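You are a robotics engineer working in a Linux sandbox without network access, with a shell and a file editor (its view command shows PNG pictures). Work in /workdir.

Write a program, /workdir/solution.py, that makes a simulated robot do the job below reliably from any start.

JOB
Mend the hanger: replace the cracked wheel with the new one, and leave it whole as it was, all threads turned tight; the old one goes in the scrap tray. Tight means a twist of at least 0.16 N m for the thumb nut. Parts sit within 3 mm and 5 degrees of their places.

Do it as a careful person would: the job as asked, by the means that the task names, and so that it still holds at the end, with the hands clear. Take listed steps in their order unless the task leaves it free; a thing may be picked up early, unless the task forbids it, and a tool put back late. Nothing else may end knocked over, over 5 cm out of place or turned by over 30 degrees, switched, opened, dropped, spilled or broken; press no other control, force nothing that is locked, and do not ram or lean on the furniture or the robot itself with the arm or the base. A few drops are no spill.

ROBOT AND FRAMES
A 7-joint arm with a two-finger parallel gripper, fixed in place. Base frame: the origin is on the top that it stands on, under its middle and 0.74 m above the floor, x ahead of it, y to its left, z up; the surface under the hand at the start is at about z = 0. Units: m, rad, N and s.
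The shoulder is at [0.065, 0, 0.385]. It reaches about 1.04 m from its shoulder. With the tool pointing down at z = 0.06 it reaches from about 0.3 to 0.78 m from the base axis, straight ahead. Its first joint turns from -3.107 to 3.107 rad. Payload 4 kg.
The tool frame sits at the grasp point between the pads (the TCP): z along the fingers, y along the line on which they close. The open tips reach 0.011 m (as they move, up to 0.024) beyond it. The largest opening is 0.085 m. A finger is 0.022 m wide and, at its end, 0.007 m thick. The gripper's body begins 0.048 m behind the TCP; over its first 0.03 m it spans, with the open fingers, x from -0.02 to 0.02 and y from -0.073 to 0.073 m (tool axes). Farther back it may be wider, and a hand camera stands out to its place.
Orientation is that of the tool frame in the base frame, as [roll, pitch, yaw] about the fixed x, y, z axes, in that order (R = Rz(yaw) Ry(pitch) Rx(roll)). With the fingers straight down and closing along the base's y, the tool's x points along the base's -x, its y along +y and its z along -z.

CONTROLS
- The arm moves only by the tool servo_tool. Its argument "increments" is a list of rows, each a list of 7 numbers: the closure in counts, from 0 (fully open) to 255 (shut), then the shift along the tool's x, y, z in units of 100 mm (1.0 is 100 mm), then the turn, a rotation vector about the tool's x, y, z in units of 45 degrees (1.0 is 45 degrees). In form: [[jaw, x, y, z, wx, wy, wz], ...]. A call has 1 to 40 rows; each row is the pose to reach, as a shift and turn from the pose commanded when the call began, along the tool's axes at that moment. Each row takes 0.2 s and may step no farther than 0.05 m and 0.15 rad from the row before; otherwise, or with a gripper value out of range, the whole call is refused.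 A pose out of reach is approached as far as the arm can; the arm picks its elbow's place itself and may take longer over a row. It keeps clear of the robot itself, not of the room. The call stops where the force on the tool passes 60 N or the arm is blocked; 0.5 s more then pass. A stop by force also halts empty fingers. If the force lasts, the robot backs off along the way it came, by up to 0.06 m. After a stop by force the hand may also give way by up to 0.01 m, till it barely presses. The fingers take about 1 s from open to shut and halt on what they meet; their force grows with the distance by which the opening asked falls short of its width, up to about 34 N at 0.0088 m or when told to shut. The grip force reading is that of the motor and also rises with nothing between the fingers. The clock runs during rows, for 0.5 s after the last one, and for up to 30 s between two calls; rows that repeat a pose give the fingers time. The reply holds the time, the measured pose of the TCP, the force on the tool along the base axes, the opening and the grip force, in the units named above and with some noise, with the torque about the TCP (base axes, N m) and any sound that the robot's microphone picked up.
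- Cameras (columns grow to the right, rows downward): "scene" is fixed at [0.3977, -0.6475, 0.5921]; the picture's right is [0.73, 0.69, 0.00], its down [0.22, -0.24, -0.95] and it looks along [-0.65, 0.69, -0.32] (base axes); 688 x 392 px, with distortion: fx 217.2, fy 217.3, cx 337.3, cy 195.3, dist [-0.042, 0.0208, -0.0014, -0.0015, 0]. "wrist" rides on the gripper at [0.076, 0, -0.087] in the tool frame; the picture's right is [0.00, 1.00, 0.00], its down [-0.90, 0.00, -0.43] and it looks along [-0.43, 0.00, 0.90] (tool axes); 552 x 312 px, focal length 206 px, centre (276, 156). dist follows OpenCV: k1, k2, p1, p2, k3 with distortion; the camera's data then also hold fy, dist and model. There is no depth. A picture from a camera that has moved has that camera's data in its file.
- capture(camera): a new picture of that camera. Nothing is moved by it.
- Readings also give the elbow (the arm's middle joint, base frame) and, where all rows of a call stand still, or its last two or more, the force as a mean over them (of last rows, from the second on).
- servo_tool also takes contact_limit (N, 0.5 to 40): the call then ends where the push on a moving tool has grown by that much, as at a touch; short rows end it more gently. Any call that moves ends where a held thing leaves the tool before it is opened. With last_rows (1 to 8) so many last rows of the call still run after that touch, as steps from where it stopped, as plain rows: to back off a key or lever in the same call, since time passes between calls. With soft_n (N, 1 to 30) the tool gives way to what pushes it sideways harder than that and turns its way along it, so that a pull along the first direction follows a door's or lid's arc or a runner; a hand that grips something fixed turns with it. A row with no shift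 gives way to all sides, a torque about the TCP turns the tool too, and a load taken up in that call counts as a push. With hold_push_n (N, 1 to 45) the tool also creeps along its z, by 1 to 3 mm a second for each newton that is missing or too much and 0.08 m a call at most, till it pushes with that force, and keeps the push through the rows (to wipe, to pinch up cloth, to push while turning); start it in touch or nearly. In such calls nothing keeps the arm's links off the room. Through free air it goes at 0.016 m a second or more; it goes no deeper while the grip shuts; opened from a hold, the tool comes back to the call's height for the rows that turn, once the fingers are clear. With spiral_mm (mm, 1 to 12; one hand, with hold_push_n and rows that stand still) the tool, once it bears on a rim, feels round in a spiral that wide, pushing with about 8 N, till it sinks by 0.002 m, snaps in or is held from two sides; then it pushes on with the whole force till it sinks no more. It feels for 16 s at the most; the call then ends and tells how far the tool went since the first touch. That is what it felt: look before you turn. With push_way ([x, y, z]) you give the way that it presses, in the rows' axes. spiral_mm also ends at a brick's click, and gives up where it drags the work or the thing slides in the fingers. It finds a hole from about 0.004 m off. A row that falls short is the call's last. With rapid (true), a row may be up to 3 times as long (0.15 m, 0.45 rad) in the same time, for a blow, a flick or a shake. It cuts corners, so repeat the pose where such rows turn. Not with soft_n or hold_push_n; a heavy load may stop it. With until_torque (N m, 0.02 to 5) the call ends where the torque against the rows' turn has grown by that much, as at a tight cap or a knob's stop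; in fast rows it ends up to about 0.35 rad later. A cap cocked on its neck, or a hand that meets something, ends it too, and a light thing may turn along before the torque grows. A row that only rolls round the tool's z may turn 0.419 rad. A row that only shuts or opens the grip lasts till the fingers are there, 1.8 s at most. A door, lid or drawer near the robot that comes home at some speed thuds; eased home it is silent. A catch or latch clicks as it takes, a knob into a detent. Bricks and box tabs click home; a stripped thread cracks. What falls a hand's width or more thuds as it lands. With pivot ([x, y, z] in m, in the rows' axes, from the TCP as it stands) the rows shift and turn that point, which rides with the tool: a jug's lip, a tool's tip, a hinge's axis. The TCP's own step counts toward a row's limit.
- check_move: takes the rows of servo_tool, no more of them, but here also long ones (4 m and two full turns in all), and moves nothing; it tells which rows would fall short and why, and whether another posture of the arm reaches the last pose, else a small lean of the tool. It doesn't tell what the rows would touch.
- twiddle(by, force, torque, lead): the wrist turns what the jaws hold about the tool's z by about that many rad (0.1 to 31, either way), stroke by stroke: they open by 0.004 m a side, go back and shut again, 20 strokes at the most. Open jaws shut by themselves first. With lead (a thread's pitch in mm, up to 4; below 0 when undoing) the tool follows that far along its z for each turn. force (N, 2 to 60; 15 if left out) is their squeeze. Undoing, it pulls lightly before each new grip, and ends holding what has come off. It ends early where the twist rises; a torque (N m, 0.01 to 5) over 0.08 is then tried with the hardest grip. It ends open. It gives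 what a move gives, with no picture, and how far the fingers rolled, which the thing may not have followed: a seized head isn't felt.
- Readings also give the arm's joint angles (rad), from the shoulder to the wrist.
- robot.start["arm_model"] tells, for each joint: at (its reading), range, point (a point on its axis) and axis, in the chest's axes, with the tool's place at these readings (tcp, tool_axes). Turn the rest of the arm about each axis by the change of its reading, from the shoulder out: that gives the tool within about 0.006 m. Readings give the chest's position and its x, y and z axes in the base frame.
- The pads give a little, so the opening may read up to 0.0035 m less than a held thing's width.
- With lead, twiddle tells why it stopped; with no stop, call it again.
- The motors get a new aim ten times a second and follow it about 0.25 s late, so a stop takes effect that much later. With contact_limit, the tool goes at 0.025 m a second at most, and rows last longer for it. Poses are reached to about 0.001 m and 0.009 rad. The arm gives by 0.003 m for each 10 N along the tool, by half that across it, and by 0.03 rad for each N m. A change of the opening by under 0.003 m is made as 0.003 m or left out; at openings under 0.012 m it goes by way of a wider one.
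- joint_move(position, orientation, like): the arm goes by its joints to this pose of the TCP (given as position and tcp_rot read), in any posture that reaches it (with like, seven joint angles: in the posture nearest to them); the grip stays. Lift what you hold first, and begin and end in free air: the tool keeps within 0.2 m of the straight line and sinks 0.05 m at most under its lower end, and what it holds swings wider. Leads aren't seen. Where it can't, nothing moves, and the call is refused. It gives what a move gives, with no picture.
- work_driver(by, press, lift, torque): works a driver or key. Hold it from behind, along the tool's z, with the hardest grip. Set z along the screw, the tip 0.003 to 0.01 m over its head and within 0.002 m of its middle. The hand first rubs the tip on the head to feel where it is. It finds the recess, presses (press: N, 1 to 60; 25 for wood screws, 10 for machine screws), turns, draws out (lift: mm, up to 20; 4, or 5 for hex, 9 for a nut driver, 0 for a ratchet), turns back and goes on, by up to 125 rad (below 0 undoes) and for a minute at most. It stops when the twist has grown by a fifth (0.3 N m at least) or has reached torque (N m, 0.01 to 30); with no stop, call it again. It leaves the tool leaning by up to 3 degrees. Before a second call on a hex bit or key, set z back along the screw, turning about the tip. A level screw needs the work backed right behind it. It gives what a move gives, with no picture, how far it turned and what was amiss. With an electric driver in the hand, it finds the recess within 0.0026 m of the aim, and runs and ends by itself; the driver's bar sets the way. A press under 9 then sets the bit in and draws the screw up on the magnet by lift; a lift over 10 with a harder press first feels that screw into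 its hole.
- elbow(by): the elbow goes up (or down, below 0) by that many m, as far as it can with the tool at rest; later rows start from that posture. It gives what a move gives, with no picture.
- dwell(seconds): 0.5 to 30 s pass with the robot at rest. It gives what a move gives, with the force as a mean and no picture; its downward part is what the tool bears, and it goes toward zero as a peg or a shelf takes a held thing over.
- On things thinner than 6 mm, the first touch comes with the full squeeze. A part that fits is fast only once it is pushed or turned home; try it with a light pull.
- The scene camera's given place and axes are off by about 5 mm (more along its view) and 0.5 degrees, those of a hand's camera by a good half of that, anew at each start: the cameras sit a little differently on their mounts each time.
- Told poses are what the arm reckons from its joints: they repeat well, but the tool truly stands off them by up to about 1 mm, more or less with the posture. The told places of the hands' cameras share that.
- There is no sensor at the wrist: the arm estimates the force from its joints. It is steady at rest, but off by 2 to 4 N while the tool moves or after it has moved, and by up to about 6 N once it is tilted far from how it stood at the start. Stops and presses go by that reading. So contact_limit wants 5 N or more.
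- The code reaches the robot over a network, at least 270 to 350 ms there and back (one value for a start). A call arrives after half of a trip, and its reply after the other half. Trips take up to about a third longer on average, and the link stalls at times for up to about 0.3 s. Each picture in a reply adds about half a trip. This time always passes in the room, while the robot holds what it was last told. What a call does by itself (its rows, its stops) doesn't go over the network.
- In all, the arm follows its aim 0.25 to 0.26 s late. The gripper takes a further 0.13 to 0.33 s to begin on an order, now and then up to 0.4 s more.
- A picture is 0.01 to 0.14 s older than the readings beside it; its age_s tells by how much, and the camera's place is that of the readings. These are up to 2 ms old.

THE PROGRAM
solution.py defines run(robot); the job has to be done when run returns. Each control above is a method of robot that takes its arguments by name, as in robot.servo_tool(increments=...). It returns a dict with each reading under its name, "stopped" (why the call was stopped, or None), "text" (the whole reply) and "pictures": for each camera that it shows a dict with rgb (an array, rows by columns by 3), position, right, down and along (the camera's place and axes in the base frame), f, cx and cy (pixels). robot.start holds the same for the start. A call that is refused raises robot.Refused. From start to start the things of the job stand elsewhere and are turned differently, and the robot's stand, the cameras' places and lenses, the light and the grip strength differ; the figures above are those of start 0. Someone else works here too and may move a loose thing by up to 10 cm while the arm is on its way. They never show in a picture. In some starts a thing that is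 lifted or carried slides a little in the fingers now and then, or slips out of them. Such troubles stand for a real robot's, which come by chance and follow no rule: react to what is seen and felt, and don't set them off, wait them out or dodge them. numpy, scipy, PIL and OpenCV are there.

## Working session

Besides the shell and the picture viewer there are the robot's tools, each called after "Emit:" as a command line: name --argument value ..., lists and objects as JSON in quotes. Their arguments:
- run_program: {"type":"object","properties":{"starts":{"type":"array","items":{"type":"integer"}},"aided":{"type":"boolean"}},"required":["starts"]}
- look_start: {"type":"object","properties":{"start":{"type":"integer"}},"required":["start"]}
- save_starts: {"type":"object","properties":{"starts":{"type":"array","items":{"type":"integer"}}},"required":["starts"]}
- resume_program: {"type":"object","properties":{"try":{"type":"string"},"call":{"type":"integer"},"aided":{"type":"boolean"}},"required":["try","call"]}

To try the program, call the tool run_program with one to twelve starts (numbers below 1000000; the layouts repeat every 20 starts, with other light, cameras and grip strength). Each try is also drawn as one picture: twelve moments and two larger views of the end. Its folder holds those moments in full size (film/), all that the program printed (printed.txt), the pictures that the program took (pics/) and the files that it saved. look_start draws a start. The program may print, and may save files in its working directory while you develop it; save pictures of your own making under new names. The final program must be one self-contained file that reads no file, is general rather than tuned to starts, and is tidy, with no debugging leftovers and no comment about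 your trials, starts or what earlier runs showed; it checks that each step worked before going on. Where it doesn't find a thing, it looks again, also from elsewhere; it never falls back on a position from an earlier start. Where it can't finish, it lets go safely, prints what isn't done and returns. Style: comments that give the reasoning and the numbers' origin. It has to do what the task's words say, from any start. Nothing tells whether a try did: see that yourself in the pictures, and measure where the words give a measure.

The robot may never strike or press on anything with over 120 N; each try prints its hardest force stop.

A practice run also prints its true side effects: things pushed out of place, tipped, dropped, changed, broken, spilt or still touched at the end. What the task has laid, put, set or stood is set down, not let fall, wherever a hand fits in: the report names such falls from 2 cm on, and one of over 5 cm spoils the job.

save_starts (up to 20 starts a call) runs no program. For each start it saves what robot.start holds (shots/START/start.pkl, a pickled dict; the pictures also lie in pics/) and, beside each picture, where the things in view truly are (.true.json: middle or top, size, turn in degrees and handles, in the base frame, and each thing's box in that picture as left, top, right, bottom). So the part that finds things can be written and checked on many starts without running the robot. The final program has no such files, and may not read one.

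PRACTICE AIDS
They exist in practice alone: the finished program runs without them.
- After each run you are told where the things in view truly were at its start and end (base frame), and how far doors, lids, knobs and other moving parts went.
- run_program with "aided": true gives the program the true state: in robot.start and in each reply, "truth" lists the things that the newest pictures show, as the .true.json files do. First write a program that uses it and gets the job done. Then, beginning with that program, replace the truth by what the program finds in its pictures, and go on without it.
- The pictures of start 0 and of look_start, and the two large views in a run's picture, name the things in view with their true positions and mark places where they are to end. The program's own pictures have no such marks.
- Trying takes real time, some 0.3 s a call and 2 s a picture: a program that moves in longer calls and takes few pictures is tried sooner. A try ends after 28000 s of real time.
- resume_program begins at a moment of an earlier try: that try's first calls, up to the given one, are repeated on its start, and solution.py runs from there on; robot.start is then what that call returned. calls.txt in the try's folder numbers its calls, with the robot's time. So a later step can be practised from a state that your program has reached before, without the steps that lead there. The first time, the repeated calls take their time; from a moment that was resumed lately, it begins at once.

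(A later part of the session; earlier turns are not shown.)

```bash
cd /workdir && ls && cat build.sh && wc -l vis.py act.py && cat vis.py
```

```text
__pycache__
act.py
act_v1.py
base.py
build.sh
dat.py
dev.py
drop.py
drops.py
mont.py
pics
probe.py
runs
shots
show.py
solution.py
start0
t1.py
t10.py
t11.py
t12.py
t13.py
t2.py
t3.py
t4.py
t5.py
t6.py
t7.py
t8.py
t9.py
tab.py
v.sh
view
vis.py
vis_v1.py
#!/bin/bash
cd /workdir; cat vis.py act.py "$@" > solution.py; python -m py_compile solution.py && python -m pyflakes solution.py 2>/dev/null; true
  301 vis.py
  673 act.py
  974 total
"""Replaces the cracked wheel of a two-wheel hanger.

Each of the hanger's two studs carries a spacer, a wheel and a second spacer; a cover plate
spans both, and a thumb nut on each stud clamps the stack. The nuts, the plate, one spacer and
the cracked wheel come off, the new wheel goes on, and the rest goes back in reverse order.

Things are found by matching their outlines in pictures of the wrist camera. The last half
millimetre of each fit is left to touch. Lengths are in m, heights are above the bench.
"""
from collections import namedtuple

import cv2
import numpy as np
from scipy.spatial.transform import Rotation

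PI = np.pi
UP = np.array([0.0, 0.0, 1.0])


class Mishap(Exception):
    """A step went wrong in a way that another attempt may mend."""


class Unfinished(Exception):
    """The job cannot go on."""


# ------------------------------------------------------------------------------ shapes

def yaw_matrix(yaw):
    return Rotation.from_euler("z", yaw).as_matrix()


def tip_reach(opening):
    """How far the finger tips stand beyond the TCP: they swing on links 57 mm long."""
    return np.sqrt(0.05715 ** 2 - (opening / 2 - 0.0053) ** 2) - 0.0324


# An outline is a table of edge points: x, y, z, the level normal's x and y, and the depth of
# the wall under the edge where that wall looks like the face (its foot is then what is seen).

def circle(radius, x=0.0, z=0.0, count=36):
    angle = np.arange(count) * 2 * PI / count
    c, s = np.cos(angle), np.sin(angle)
    return np.c_[x + radius * c, radius * s, np.full(count, z), c, s, np.zeros(count)]


def line(a, b, z=0.0, wall=0.0):
    """A straight edge from a to b, with the part on its left."""
    a, b = np.array(a), np.array(b)
    length = np.linalg.norm(b - a)
    count = max(2, int(length / 0.004))
    points = a + np.outer((np.arange(count) + 0.5) / count, b - a)
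    normal = np.array([b[1] - a[1], a[0] - b[0]]) / length
    return np.c_[points, np.tile([z, *normal, wall], (count, 1))]


def rectangle(x, y, z=0.0, wall=0.0):
    corners = [(-x, -y), (x, -y), (x, y), (-x, y)]
    return np.vstack([line(corners[i - 1], corners[i], z, wall) for i in range(4)])


# The hanger's frame lies on the bench, midway between the studs, with y along the strap.
STUD_X = 0.055
STUD_TOP = 0.079
PITCH = 0.00125
WHEEL_TOP, SPACER_TOP, PLATE_TOP, NUT_TOP = 0.048, 0.060, 0.065, 0.082
NUT_TOP_LOOSE = 0.091    # a nut that rests on the start of the thread, 7.3 turns up

# The whole hanger as it appears in a picture, where blur lets bright things grow by 0.5 mm:
# the straight edges of the back plate and strap, the cover plate, and the nuts.
BACK_PLATE = [((-0.08, -0.03), (0.08, -0.03)), ((0.09, -0.022), (0.09, 0.012)),
              ((0.08, 0.0276), (0.024, 0.0594)), ((0.0211, 0.064), (0.0211, 0.152)),
              ((0.018, 0.1552), (-0.018, 0.1552)), ((-0.0211, 0.152), (-0.0211, 0.064)),
              ((-0.024, 0.0594), (-0.08, 0.0276)), ((-0.09, 0.012), (-0.09, -0.022))]
HANGER = np.vstack([*(line(a, b, 0.0164, 0.0033) for a, b in BACK_PLATE),
                    rectangle(0.0797, 0.0177, 0.0646, 0.005),
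                    *(circle(0.0149, x, 0.081) for x in (-STUD_X, STUD_X)),
                    *(circle(0.0051, x, 0.081, 12) for x in (-STUD_X, STUD_X))])

# outline: the edges of the top face. colour: what that face shows at the radius "face".
# width: the opening that the jaws read on it. depth: how far below its top the tips reach.
# That is 1.5 mm short of what it stands on, except where there is air under it.
Kind = namedtuple("Kind", "outline colour face width height depth")
NUT = Kind(np.vstack([circle(0.0145), circle(0.005, count=12)]), "brass", 0.010, 0.028, 0.016, 0.0145)
SPACER = Kind(np.vstack([circle(0.011), circle(0.0053, count=16)]), "steel", 0.008, 0.0215, 0.012, 0.0105)
NEW_WHEEL = Kind(np.vstack([circle(0.0272, count=48), circle(0.0105, count=16), circle(0.005, count=8)]),
                 "steel", 0.019, 0.0545, 0.018, 0.0165)
OLD_WHEEL = NEW_WHEEL._replace(colour="brass", depth=0.018)
PLATE = Kind(np.vstack([rectangle(0.0797, 0.0177, wall=0.005),
                        *(circle(0.0057, x, count=16) for x in (-STUD_X, STUD_X))]),
             "steel", 0.012, 0.0355, 0.005, 0.013)
TRAY = Kind(rectangle(0.065, 0.08), "red", 0.045, 0.13, 0.035, 0.0)
TRAY_FLOOR = 0.004


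# ------------------------------------------------------------------------------ seeing

def has_colour(colours, name):
    """Redness and yellowness are about 7, 30 on wood, 0, 5 on steel, 6, 57 on brass and 50, 33
    on the tray; the limits lie between. Level metal right under the camera glares white."""
    light, red, yellow = np.moveaxis(colours, -1, 0)
    return {"wood": (yellow > 15) & (yellow < 44) & (red < 22),
            "steel": yellow < 18,
            "brass": ((yellow > 40) & (red < 25)) | (light > 93),
            "red": red > 28}[name]


class View:
    """A wrist picture, with the camera's pose and the pixels that the hand leaves free."""

    def __init__(self, picture, tcp, axes, opening, mount):
        # Lightness, then redness and yellowness in percent of it, which shade leaves alone.
        self.colours = cv2.cvtColor(picture["rgb"].astype(np.float32) / 255, cv2.COLOR_RGB2Lab)
        self.colours[..., 1:] *= 100 / (self.colours[..., :1] + 16)
        self.told_place = np.array(picture["position"])
        self.told_axes = np.array([picture["right"], picture["down"], picture["along"]]).T
        self.focal = picture["f"]
        self.middle = np.array([picture["cx"], picture["cy"]]) - 0.5
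        self.set_mount(mount)
        self.free = self.free_pixels(tcp, axes, opening)

    def set_mount(self, mount):
        """mount: the camera's true shift and turn from its told pose, in its own axes."""
        self.place = self.told_place + self.told_axes @ mount[:3]
        self.axes = self.told_axes @ Rotation.from_rotvec(mount[3:]).as_matrix()

    def project(self, points):
        local = (points - self.place) @ self.axes
        return self.focal * local[..., :2] / np.maximum(local[..., 2:], 0.005) + self.middle

    def free_pixels(self, tcp, axes, opening):
        """Blanks the fingers and their links (as boxes in the tool frame) and the palm."""
        def box(x, ys, zs):
            return [[a, b, c] for a in (-x, x) for b in ys for c in zs]

        free = np.ones(self.colours.shape[:2], np.float32)
        tip, half = tip_reach(opening), opening / 2
        finger = box(0.012, (half, half + 0.009), (tip + 0.002, tip - 0.04))
        finger += box(0.012, [half + 0.016], [tip - 0.035])
        links = box(0.02, (half - 0.004, half + 0.024), [tip - 0.034])
        links += box(0.02, (0.005, 0.075), [-0.075])
        for corners in (finger, links):
            for side in (1, -1):
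                pixels = self.project((np.array(corners) * [1, side, 1]) @ axes.T + tcp)
                cv2.fillConvexPoly(free, cv2.convexHull(np.round(pixels).astype(np.int32)), 0)
        free[int(0.92 * len(free)):] = 0
        return free

    def sample(self, pixels):
        """The colours at a 2-D array of pixel places, and which of them are seen."""
        pixels = pixels.astype(np.float32)
        colours = cv2.remap(self.colours, pixels, None, cv2.INTER_CUBIC, borderMode=cv2.BORDER_REPLICATE)
        return colours, cv2.remap(self.free, pixels, None, cv2.INTER_NEAREST) > 0

    def share(self, colour, centre, radius):
        """How much of the visible part of a level circle shows this colour."""
        colours, seen = self.sample(self.project(circle(radius)[None, :, :3] + centre[:3]))
        return np.sum(has_colour(colours, colour) & seen) / max(seen.sum(), 6)


def level_grid(centre, z, cells, cell):
    """Points of a level map around centre: columns go along x, rows along y."""
    steps = np.arange(-cells, cells + 1) * cell
    x, y = np.meshgrid(centre[0] + steps, centre[1] + steps)
    return np.dstack([x, y, np.full_like(x, z)])


def edge_directions(view, grid):
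    """Maps of cos and sin of twice the colour gradient's angle, and of what is seen."""
    colours, seen = view.sample(view.project(grid))
    colours[..., 0] = 70 * np.log(np.maximum(colours[..., 0], 0) + 16)    # edges in shade count too
    gx = cv2.Sobel(colours, cv2.CV_32F, 1, 0, scale=0.125)
    gy = cv2.Sobel(colours, cv2.CV_32F, 0, 1, scale=0.125)
    xx, yy, xy = (gx * gx).sum(2), (gy * gy).sum(2), (gx * gy).sum(2)
    weight = seen / (xx + yy + 3.0 ** 2)    # wood grain and noise stay under 3 units a cell
    return (xx - yy) * weight, 2 * xy * weight, seen


def match(views, outline, centre, half, heights, yaws):
    """Poses (x, y, z, yaw) within half of centre where the outline lies on edges, best first.

    Each comes with a score: about 0.8 for a thing in plain view, under 0.4 for most clutter.
    """
    cell = np.linalg.norm(views[0].place - [centre[0], centre[1], np.mean(heights)]) / views[0].focal
    rim = int(np.hypot(outline[:, 0], outline[:, 1]).max() / cell) + 2
    cells = int(half / cell)
    best = np.full((2 * cells + 1, 2 * cells + 1), -1.0)
    best_pose = np.zeros((*best.shape, 2))
    for z in heights:
        layers = []
        for level in np.unique(outline[:, 2]):
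            grid = level_grid(centre, z + level, cells + rim, cell)
            maps = np.mean([edge_directions(view, grid) for view in views], axis=0, dtype=np.float32)
            layers.append((outline[outline[:, 2] == level], maps))
        for yaw in yaws:
            sums = np.zeros((3, *best.shape))
            for edges, maps in layers:
                col, row = np.round(yaw_matrix(yaw)[:2, :2] @ edges[:, :2].T / cell).astype(int) + rim
                angle = 2 * (np.arctan2(edges[:, 4], edges[:, 3]) + yaw)
                for total, image, values in zip(sums, maps, (np.cos(angle), np.sin(angle), 1)):
                    kernel = np.zeros((2 * rim + 1, 2 * rim + 1), np.float32)
                    np.add.at(kernel, (row, col), values / len(outline))
                    total += cv2.matchTemplate(image, kernel, cv2.TM_CCORR)
            score = (sums[0] + sums[1]) / np.maximum(sums[2], 0.6)    # up to 40 % may be hidden
            better = score > best
            best[better], best_pose[better] = score[better], (z, yaw)
    poses = np.dstack([level_grid(centre, 0, cells, cell)[..., :2], best_pose])
    peaks = best == cv2.dilate(best, np.ones((9, 9)))
    return sorted(zip(best[peaks], poses[peaks]), key=lambda peak: -peak[0])


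def lumps(views, kind, centre, half):
    """Places where all views show a lone patch of this colour and size, in whatever posture.

    The score is the patch's cover at its core less twice that around it: 0.35 to 0.6 for a part.
    """
    cell, found = 0.002, []
    core = 0.25 * kind.width / cell
    for z in np.arange(0.008, 0.045, 0.003):
        grid = level_grid(centre, z, int(half / cell), cell)
        colours, seen = map(np.array, zip(*(view.sample(view.project(grid)) for view in views)))
        patch = has_colour(colours, kind.colour)
        score = (cv2.GaussianBlur(np.float32((patch & seen).all(0)), None, core)
                 - 2 * cv2.GaussianBlur(np.float32((patch | ~seen).any(0)), None, 4 * core))
        peaks = (score == cv2.dilate(score, np.ones((9, 9)))) & (score > 0.3)
        found += zip(score[peaks], grid[peaks])
    return [place for _, place in sorted(found, key=lambda peak: -peak[0])]


def place_outline(view, outline, pose):
    """The outline's points and normals in the base frame, as this view sees them."""
    turn = yaw_matrix(pose[3])
    points = outline[:, :3] @ turn.T + pose[:3]
    normals = outline[:, 3:5] @ turn[:, :2].T
    facing = ((view.place - points) * normals).sum(1) > 0
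    return points - np.outer(facing * outline[:, 5], UP), normals


def nearest_edges(view, outline, pose, reach):
    """For each outline point: the strongest edge within reach pixels, the way across, a weight."""
    points, normals = place_outline(view, outline, pose)
    pixels = view.project(points)
    along = view.project(points + 0.001 * np.cross(UP, normals)) - pixels
    along /= np.linalg.norm(along, axis=1, keepdims=True) + 1e-9
    across = along[:, ::-1] * [1, -1]
    steps = np.arange(-reach - 1, reach + 1.1, 0.5)
    probes = pixels[:, None] + steps[:, None] * across[:, None]
    (left, left_seen), (right, right_seen) = (view.sample(probes + s * along[:, None]) for s in (-0.7, 0.7))
    colours = (left + right) / 2
    slope = np.linalg.norm(colours[:, 2:] - colours[:, :-2], axis=2)
    peak = 1 + np.argmax(slope[:, 1:-1] * np.exp(-0.5 * (steps[2:-2] / reach) ** 2), axis=1)
    before, top, after = (slope[np.arange(len(slope)), peak + k] for k in (-1, 0, 1))
    shift = np.clip(0.5 * (after - before) / np.maximum(2 * top - before - after, 1e-3), -1, 1)
    valid = (left_seen & right_seen).all(1) & (top >= 0.95 * np.maximum(before, after))
    found = pixels + (steps[peak + 1] + 0.5 * shift)[:, None] * across
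    return found, across, valid * np.clip((top - 2) / 6, 0, 1)


def fit(views, outline, start, spread, reaches=(2, 1.5, 1.5)):
    """Fits the outline's pose to the edges, to a fraction of a pixel (robust least squares).

    start is the pose, followed by the camera's mount if that is to be fitted too, and spread
    says how far each of these numbers may be off. Returns the fitted numbers and the share of
    the outline that lies on an edge.
    """
    def misses(numbers):
        out = []
        for view, (found, across, _) in zip(views, edges):
            if len(numbers) > 4:
                view.set_mount(numbers[4:])
            out.append(((view.project(place_outline(view, outline, numbers)[0]) - found) * across).sum(1))
        return np.concatenate(out)

    state, units, spread = np.array(start, float), np.eye(len(start)), np.maximum(spread, 1e-7)
    for reach in reaches:
        edges = [nearest_edges(view, outline, state, reach) for view in views]
        trust = np.concatenate([edge[2] for edge in edges])
        slopes = np.array([misses(state + 1e-7 * u) - misses(state - 1e-7 * u) for u in units]).T
        slopes *= spread / 2e-7
        for _ in range(4):
            miss = misses(state)
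            weight = trust / (1 + (miss / (0.3 * reach)) ** 2) ** 2
            state -= spread * np.linalg.solve(slopes.T @ (slopes * weight[:, None]) + units,
                                              slopes.T @ (weight * miss) + (state - start) / spread)
        miss = misses(state)
    return state, np.mean((np.abs(miss) < 0.7) & (trust > 0.2))


def crack_depth(view, stud):
    """How much darker than their surroundings the thin lines on a wheel's face are."""
    ring = circle(1.0, count=180)[:, :3]
    centre = np.array([*stud[:2], WHEEL_TOP])
    colours, seen = view.sample(view.project(np.array([centre + r * ring for r in (0.017, 0.020, 0.023)])))
    light = np.tile(colours[..., 0] + 16, 3)
    dips = (1 - light / cv2.morphologyEx(light, cv2.MORPH_CLOSE, np.ones((1, 9))))[:, 180:360]
    away = (centre - view.place) * [1, 1, 0]
    behind_stud = ring @ away > 0.7 * np.linalg.norm(away)
    return np.median(np.max(dips * seen * ~behind_stud, axis=1))
```

```bash
cd /workdir && sed -n 1,420p act.py
```

```text
# ------------------------------------------------------------------------------ the arm

CARRY = 0.125    # TCP height at which the finger tips and a held part clear the nuts by 18 mm
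SHUT = 0.0
STROKE = 4.6     # the wrist rolls 3.05 rad either way; this keeps 0.75 rad from its stops


def down(yaw, lean=0.0):
    """Fingers down, the camera on the side that yaw points to, the fingers leaning that way."""
    return Rotation.from_euler("ZY", [yaw, -lean]).as_matrix() @ np.diag([1.0, -1.0, -1.0])


def azimuth(place):
    """The way from the arm's first joint to a place: at this yaw the wrist is in mid-range."""
    return np.arctan2(place[1], place[0] - 0.06)


def lean_for(place):
    """Upright, the hand works from 0.24 to 0.68 m out; leaning adds the 0.31 m from wrist to TCP."""
    radius = np.hypot(place[0] - 0.06, place[1])
    return np.arcsin(np.clip((radius - np.clip(radius, 0.24, 0.68)) / 0.31, -0.5, 0.8))


class Hand:
    """Moves the tool to poses in the base frame.

    Rows count from the commanded pose, which the robot doesn't tell, so it is kept here as the
    aim. Joint friction leaves the measured pose about 0.5 mm off it.
    """

    def __init__(self, robot):
        self.robot, self.mount = robot, np.zeros(6)
        self.gap = 0.085     # the opening that is asked for
        self.held = None     # the part being carried
        self.span = 0.0      # the opening with which it was taken
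        self.read(robot.start)
        self.lose_aim()

    def read(self, reply):
        self.tcp = np.array(reply["position"])
        self.axes = Rotation.from_euler("xyz", reply["tcp_rot"]).as_matrix()
        self.opening, self.twist = reply["grip_width"], reply["wrist_torque"][2]
        self.stopped = reply.get("stopped")

    def lose_aim(self):
        self.aim, self.aim_axes, self.readings = self.tcp, self.axes, 0

    def check_aim(self):
        """In free air the measured pose tells the aim: keeps a running mean of that."""
        error = self.tcp - self.aim
        self.readings = 1 if np.linalg.norm(error) > 0.002 else min(self.readings + 1, 5)
        turn = Rotation.from_matrix(self.aim_axes.T @ self.axes).as_rotvec()
        self.aim = self.aim + error / self.readings
        self.aim_axes = self.aim_axes @ Rotation.from_rotvec(turn / self.readings).as_matrix()

    def look(self):
        picture = self.robot.capture(camera="wrist")["pictures"]["wrist"]
        return View(picture, self.tcp, self.axes, self.opening, self.mount)

    def servo(self, places, turns=None, **options):
        """One call through these places, with turns as rotation vectors in the tool's axes."""
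        turns = np.zeros((len(places), 3)) if turns is None else turns
        jaw = np.full(len(places), round((0.085 - self.gap) * 3000))
        rows = np.c_[jaw, (np.array(places) - self.aim) @ self.aim_axes * 10, turns * 4 / PI]
        self.read(self.robot.servo_tool(increments=rows.tolist(), **options))
        self.aim = np.array(places[-1])
        self.aim_axes = self.aim_axes @ Rotation.from_rotvec(turns[-1]).as_matrix()
        if self.stopped or "hold_push_n" in options:
            self.lose_aim()
        part = self.held
        if part and (self.opening < self.span - 0.004 or "left the tool" in str(self.stopped)):
            self.held = None
            part.pose = np.array([*self.tcp, part.pose[3]])
            raise Mishap(f"the {part.name} slipped out of the fingers")

    def move(self, place, axes=None, **options):
        """Along a straight line, in rows just under the longest allowed."""
        turn = np.zeros(3) if axes is None else Rotation.from_matrix(self.aim_axes.T @ axes).as_rotvec()
        shift = place - self.aim
        count = int(max(np.linalg.norm(shift) / 0.04, np.linalg.norm(turn) / 0.14)) + 1
        parts = np.append(np.arange(1, count + 1) / count, 1)[:, None]
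        self.servo(self.aim + parts * shift, parts * turn, **options)

    def grip(self, gap):
        self.gap = gap
        self.servo([self.aim])

    def take(self, part):
        self.held, self.span = part, self.opening

    def release(self, gap):
        self.held = None
        self.grip(gap)

    def rise(self):
        """Straight up to the carrying height; a part that jams on a stud is not forced."""
        if self.aim[2] < CARRY - 0.005:
            self.move(np.array([*self.aim[:2], CARRY]), **({"contact_limit": 25} if self.held else {}))
            if self.stopped:
                self.release(min(self.opening + 0.015, 0.085))
                raise Mishap("the hand was held back on its way up")
            self.check_aim()

    def travel(self, place, axes):
        """Goes to above place, at the carrying height or higher."""
        self.rise()
        self.move(np.array([*place[:2], max(place[2], CARRY)]), axes)
        if self.stopped:
            raise Mishap(f"the arm stopped on its way: {self.stopped}")
        self.check_aim()

    def swing(self, place, axes):
        """Goes there by the joints, into a posture with the elbow up and the wrist unwound."""
        self.move(np.array([*self.aim[:2], max(self.aim[2], 0.37)]))    # over the leaflet
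        try:
            self.read(self.robot.joint_move(position=list(place), like=[0.3, 0.3, 0, 1.4, 0, 1.3, 1.3],
                                            orientation=Rotation.from_matrix(axes).as_euler("xyz").tolist()))
            self.lose_aim()
        except self.robot.Refused:
            self.travel(place, axes)

    def lower(self, z, slow=0.0, force=10):
        """Straight down to z or to a touch. A stop acts 0.25 s late, so the last stretch
        (slow) is taken at 10 mm a second, which adds no more than 8 N."""
        x, y, top = self.aim
        axes, bend = self.aim_axes, min(z + slow, top)
        heights = [*np.arange(top, bend, -0.005)[1:], *np.arange(bend, z, -0.002), z]
        self.servo([[x, y, height] for height in heights], contact_limit=force)
        self.aim, self.aim_axes = np.array([x, y, self.aim[2]]), axes    # a stop keeps to the line

    def feel(self, millimetres):
        """Presses down lightly and circles until the held part drops over the stud."""
        self.servo([self.aim] * 4, hold_push_n=8, spiral_mm=millimetres)

    def roll(self, angle, gap, end=None, rate=0.41, **options):
        """Sets the grip, then rolls clockwise (seen from above) while going to end."""
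        self.gap = gap
        shift = np.zeros(3) if end is None else end - self.aim
        parts = np.append(np.linspace(0, 1, int(abs(angle) / rate) + 2), 1)[:, None]
        self.servo(self.aim + parts * shift, parts * angle * UP, **options)

    def unwind(self):
        """Rises and rolls back to the middle of the wrist's range."""
        self.rise()
        self.roll(self.wound(), self.gap)

    def wound(self):
        """How far the wrist is wound anticlockwise from its middle."""
        yaw = np.arctan2(self.aim_axes[1, 0], self.aim_axes[0, 0])
        return (yaw - azimuth(self.aim) + PI) % (2 * PI) - PI

    def is_anchored(self):
        """Pulls by 5 mm, about 16 N: what a thread holds doesn't follow."""
        home, before = self.aim, self.tcp[2]
        self.move(home + 0.005 * UP)
        if self.tcp[2] - before > 0.002:
            return False
        self.servo([home])
        return True


# ------------------------------------------------------------------------------ the job

class Part:
    """A loose thing. pose: x, y, z of the middle of its top face, and its yaw, as last known."""

    def __init__(self, name, kind, pose, mounted=False):
        self.name, self.kind, self.pose = name, kind, np.array(pose, float)
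        self.mounted = mounted    # it sits on a stud, so it can't have been moved
        self.lost = False         # it has to be searched for
        self.askew = 0            # how often in a row it was found not to lie flat
        self.offset = None        # while it is held: its place in the tool frame,
        self.lean = 0.0           # and the hand's lean at which it is level
        # Opened by this much the fingers clear it by 7.5 mm or more a side.
        self.gap = kind.width + (0.015 if kind.width < 0.03 else 0.02)


class Job:
    def __init__(self, robot):
        self.hand = Hand(robot)
        self.hanger = self.studs = self.yard = self.tray = None
        self.parts, self.nuts = [], []
        self.steps = ["find the hanger, the new wheel and the tray", "take off the nuts",
                      "take off the cover plate", "take off the spacer",
                      "put the cracked wheel in the tray", "fit the new wheel", "fit the spacer",
                      "fit the cover plate", "screw on and tighten the nuts"]

    def add(self, name, kind, place, top, mounted=True):
        self.parts.append(Part(name, kind, [*place[:2], top, self.hanger[3]], mounted))
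        return self.parts[-1]

    def on_hanger(self, x, y):
        return self.hanger[:3] * [1, 1, 0] + yaw_matrix(self.hanger[3]) @ [x, y, 0]

    # -------------------------------------------------------------------------- finding

    def spot(self, part, views, centre, half, heights=None, least=0.5):
        """Looks for the part within half of centre; if it is there, updates its pose."""
        kind = part.kind
        heights = [part.pose[2]] if heights is None else heights
        yaws = [part.pose[3]]
        if kind is TRAY or (kind is PLATE and half > 0.05):
            yaws = np.radians(np.arange(-90, 90, 4))
        elif kind is PLATE:
            yaws = part.pose[3] + np.radians(np.arange(-6, 7, 2))
        for score, pose in match(views, kind.outline, centre, half, heights, yaws):
            if score < least:
                break
            # Another part of the same look (a wheel's hub resembles a spacer) is not this one.
            taken = any(other is not part and np.linalg.norm((other.pose - pose)[:3] / [2, 2, 1]) < 0.007
                        for other in self.parts)
            if not taken and max(view.share(kind.colour, pose, kind.face) for view in views) > 0.6:
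                spread = [min(half, 0.003)] * 2 + [0.004 * (len(heights) > 1), 0.05 * (len(yaws) > 1)]
                part.pose = fit(views, kind.outline, pose, spread)[0]
                return True
        return False

    def spot_lump(self, part, views, centre, half):
        """The same for a part that is tilted or on edge; its place is then good to 3 mm."""
        known = [(other.kind.outline, other.pose) for other in self.parts if other is not part]
        edges = np.vstack([outline[:, :2] @ yaw_matrix(pose[3])[:2, :2].T + pose[:2]
                           for outline, pose in [(HANGER, self.hanger), *known]])
        for place in lumps(views, part.kind, centre, half):
            if np.linalg.norm(edges - place[:2], axis=1).min() > 0.014:
                # Its upper side is what shows, so the fingers are sent 12 mm deeper.
                part.pose[:3] = place + (part.kind.height / 2 - 0.012) * UP
                return True
        return False

    def easy_axes(self, place, lean=0.0):
        """The tool's axes for work at place: with that lean, or more if the reach calls for it."""
        lean = max(lean, lean_for(place), key=abs)
        return down(azimuth(place), lean) if lean else down(self.hanger[3])

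    def look_at(self, place, distance, back=0.0, axes=None):
        """A picture from that far along the tool; back keeps a held part out of the way."""
        axes = self.easy_axes(place) if axes is None else axes
        self.hand.travel(place[:3] - axes @ [back, 0, distance], axes)
        return self.hand.look()

    def search(self, part):
        """Looks round the place where the part was last known, in widening steps.

        It may lie on the hanger or hang on a stud, so each look is a pair that tells height.
        """
        if not self.hand.held:
            self.hand.grip(0.085)
        kind = part.kind
        heights = kind.height + np.arange(0, 0.001 if kind is TRAY else 0.085, 0.005)
        for x, y in ((0, 0), (0, -1), (1, 0), (-1, 0), (1, -1), (-1, -1), (0, 1), (1, 1), (2, 0), (0, -2)):
            centre = part.pose[:3] * [1, 1, 0] + [0.14 * x, 0.14 * y, 0]
            # The hand stays clear of the robot's stand and of the leaflet behind the hanger.
            stand = np.array([max(centre[0], 0.3), min(centre[1], self.hanger[1] + 0.06), 0])
            views = [self.look_at(stand + [0, side, 0], 0.19) for side in (-0.04, 0.04)]
            found = (self.spot(part, views, centre, 0.13, heights, least=0.65)
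                     or kind is not PLATE and kind is not TRAY and self.spot_lump(part, views, centre, 0.13)
                     or self.spot(part, views, centre, 0.13, heights))
            stud = min(self.studs, key=lambda s: np.linalg.norm(s[:2] - part.pose[:2]))
            if not found and kind is SPACER and np.linalg.norm(stud[:2] - centre[:2]) < 0.02:
                # The stud hides much of it, but on the stud's axis there is little to mistake.
                found = self.spot(part, views, stud, 0.002, np.arange(SPACER_TOP, 0.085, 0.003), 0.3)
            if found:
                part.lost = False
                seat = self.hanger if kind is PLATE else stud
                part.mounted = np.linalg.norm(seat[:2] - part.pose[:2]) < 0.004
                if part.pose[2] < kind.height + 0.005:
                    part.pose[2] = kind.height
                return
        raise Unfinished(f"the {part.name} is nowhere to be seen")

    def height_map(self, view, grid):
        """How high things stand: what isn't plainly bare wood counts as high as the tray."""
        colours, seen = view.sample(view.project(grid))
        height = np.where(has_colour(cv2.blur(colours, (3, 3)), "wood") & seen, 0, TRAY.height)
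        x, y, _ = np.moveaxis((grid - self.hanger[:3]) @ yaw_matrix(self.hanger[3]), -1, 0)
        height[(np.abs(x) < 0.112) & (np.abs(y - 0.05) < 0.102)] = 0.018    # board and back plate
        height[np.hypot(np.abs(x) - STUD_X, y) < 0.029] = NUT_TOP
        return height

    def free_place(self, view, wish, half_x, half_y):
        """The middle of the bare patch of bench, of this size, that lies nearest to wish."""
        cell = 0.004
        grid = level_grid(wish, 0, 60, cell)
        patch = np.ones((2 * int(half_y / cell) + 1, 2 * int(half_x / cell) + 1))
        free = cv2.dilate(self.height_map(view, grid), patch) == 0
        # It has to be in upright reach, and so far in front that the gripper clears the studs.
        radius = np.hypot(grid[..., 0] - 0.06, grid[..., 1])
        ahead = (self.hanger[:3] - grid) @ yaw_matrix(self.hanger[3])[:, 1]
        places = grid[free & (radius > 0.28 + half_x) & (radius < 0.68 - half_x) & (ahead > 0.12)]
        if not len(places):
            raise Mishap("no bare place on the bench is in view")
        return places[np.argmin(np.linalg.norm(places - wish, axis=1))]

    def survey(self):
        """Finds the hanger, the tray and the new wheel, and the camera's error of mount."""
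        hand = self.hand
        for x, y in ((0.5, 0.15), (0.55, 0.0), (0.45, 0.28), (0.5, -0.2)):
            hand.swing([x, y, 0.44], down(PI / 2, 0.3))
            overview = hand.look()
            yaws = np.radians(np.arange(-30, 31, 3))
            score, pose = match([overview], HANGER, [x, y], 0.3, [0.0], yaws)[0]
            if score > 0.45:
                self.hanger = pose
                break
        else:
            raise Unfinished("the hanger is nowhere to be seen")

        # Seen from three sides, a shift of the camera can be told from a shift of the hanger.
        views = []
        for x, y, z, yaw in ((0, 0.02, 0.16, PI / 2), (0, 0.02, 0.16, 0), (0, 0.03, 0.16, -PI / 2),
                             (STUD_X, 0, 0.13, 0), (-STUD_X, 0, 0.13, 0)):
            hand.travel(self.on_hanger(x, y) + z * UP, down(pose[3] + yaw))
            views.append(hand.look())
        spread = [0.01, 0.01, 0.001, 0.05] + [0.003] * 3 + [0.006] * 3
        numbers, share = fit(views, HANGER, [*pose, *hand.mount], spread, (10, 8, 6, 4, 3, 2, 1.5, 1.5))
        if share < 0.45:
            raise Unfinished("the hanger doesn't look as it should")
        self.hanger, hand.mount = numbers[:4], numbers[4:]
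        self.studs = [self.on_hanger(x, 0) for x in (STUD_X, -STUD_X)]

        overview.set_mount(hand.mount)
        beside = self.on_hanger(0.22, 0)
        self.tray = self.add("tray", TRAY, beside, TRAY.height, mounted=False)
        wheel = self.add("new wheel", NEW_WHEEL, beside, NEW_WHEEL.height, mounted=False)
        for part in (self.tray, wheel):
            if not self.spot(part, [overview], beside, 0.3, least=0.6):
                self.search(part)
        # The parts that come off wait in front of the hanger, within 0.26 by 0.12 m.
        self.yard = self.free_place(overview, self.on_hanger(0, -0.14), 0.13, 0.06)
        return wheel

    def cracked_stud(self):
        """The stud whose wheel shows dark lines on its face, and the other one."""
        self.hand.grip(0.085)
        for back in (0.03, 0.06, 0.0):
            view = self.look_at(self.on_hanger(0, 0), 0.13, back)
            depths = [crack_depth(view, stud) for stud in self.studs]
            if max(depths) > 0.1 and max(depths) > 2 * min(depths):
                return self.studs[np.argmax(depths)], self.studs[np.argmin(depths)]
        raise Unfinished("it can't be seen which wheel is cracked")

    # -------------------------------------------------------------------------- taking

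    @staticmethod
    def grip_place(part, axes):
        """The TCP that has the part's axis between the pads and the tips at their depth."""
        kind = part.kind
        lean = np.arccos(min(-axes[2, 2], 1))
        middle = min(kind.height / 2, kind.depth)
        # Leaning, it is a corner of the 22 mm wide finger that reaches lowest.
        beyond = (kind.depth - middle - 0.011 * np.sin(lean)) / np.cos(lean)
        return part.pose[:3] - middle * UP - axes[:, 2] * (tip_reach(kind.width) - beyond)

    def roomiest_axes(self, part, view, lean):
        """Turns the grip on a round part so that the open hand stays clear of its neighbours."""
        cells, cell = 60, 0.002
        height = self.height_map(view, level_grid(part.pose, 0, cells, cell))
        tip, half = tip_reach(part.kind.width), part.gap / 2
        hull = [(0.014, half, tip), (0.014, half + 0.011, tip), (0.02, half + 0.026, tip - 0.034),
                (0.025, 0.075, -0.048)]    # the finger tip, its knuckle and the gripper's body
        probes = np.array([(a * x, b * y, z) for x, y, z in hull for a in (-1, 0, 1) for b in (-1, 1)])

        def cost(turn):
            axes = down(ahead + turn, lean)
            points = self.grip_place(part, axes) + probes @ axes.T
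            col, row = np.clip(np.round((points - part.pose[:3]) / cell).astype(int)[:, :2].T + cells, 0, 2 * cells)
            return np.maximum(height[row, col] - points[:, 2], 0).sum() + 0.005 * abs(turn)

        ahead = azimuth(part.pose) if lean else part.pose[3] if part.askew else self.hanger[3]
        widest = 0.8 if lean else 1.6    # a lean gains reach only while it points outward
        return down(ahead + min(np.arange(-widest, widest + 0.1, 0.2), key=cost), lean)

    def reach_round(self, part, bound_for):
        """Brings the open fingers down on both sides of the part."""
        hand, kind = self.hand, part.kind
        searched = part.lost
        if searched:
            self.search(part)
        hand.grip(part.gap)
        part.lean = max(lean_for(part.pose), lean_for(bound_for.pose) if bound_for else 0, key=abs)
        axes = self.easy_axes(part.pose, part.lean)
        if kind is PLATE:
            axes, part.lean = down(part.pose[3]), 0
        hand.travel(self.grip_place(part, axes), axes)
        if not part.mounted:
            view = hand.look()
            if not self.spot(part, [view], part.pose, 0.02, least=0.6) and not searched:
                raise Mishap(f"the {part.name} isn't where it was")
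            axes = down(part.pose[3]) if kind is PLATE else self.roomiest_axes(part, view, part.lean)
            hand.travel(self.grip_place(part, axes), axes)
        elif kind is NUT:
            hand.roll(hand.wound() + STROKE / 2, part.gap)
            axes = down(azimuth(part.pose) - STROKE / 2)
            hand.travel(self.grip_place(part, axes), axes)

        depth = self.grip_place(part, axes)[2]
        hand.lower(depth, slow=0.004)
        if hand.stopped:
            # The tips are on the ground, and they reach out farther as they shut.
            clear = hand.tcp[2] + tip_reach(kind.width) - tip_reach(part.gap) + 0.0008
            if clear > depth + kind.depth - 0.0025:
                if searched and not part.mounted:
                    self.drag(part)
                raise Mishap(f"something keeps the fingers from the {part.name}")
            hand.move(np.array([*hand.aim[:2], clear]))

    def pick(self, part, bound_for=None):
        """Takes the part up. If it is bound for a far place, with the lean that it needs there."""
        hand, kind = self.hand, part.kind
        self.reach_round(part, bound_for)
        hand.grip(SHUT)
        # A loose part that lies on edge may be caught by its faces.
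        if not (kind.width if part.mounted else kind.height) - 0.003 < hand.opening < kind.width + 0.003:
            raise Mishap(f"the fingers missed the {part.name}")
        # Between the fingers a part scores 0.67 or more; tilted or upside down, under 0.5.
        square = part.mounted or self.spot(part, [hand.look()], part.pose, 0.02, least=0.55)
        part.askew = 0 if square else part.askew + 1
        part.offset = (part.pose[:3] - hand.tcp) @ hand.axes * [1, 0, 1]    # the jaws centre it
        threaded, part.mounted = part.mounted and kind is NUT, False
        if threaded:
```

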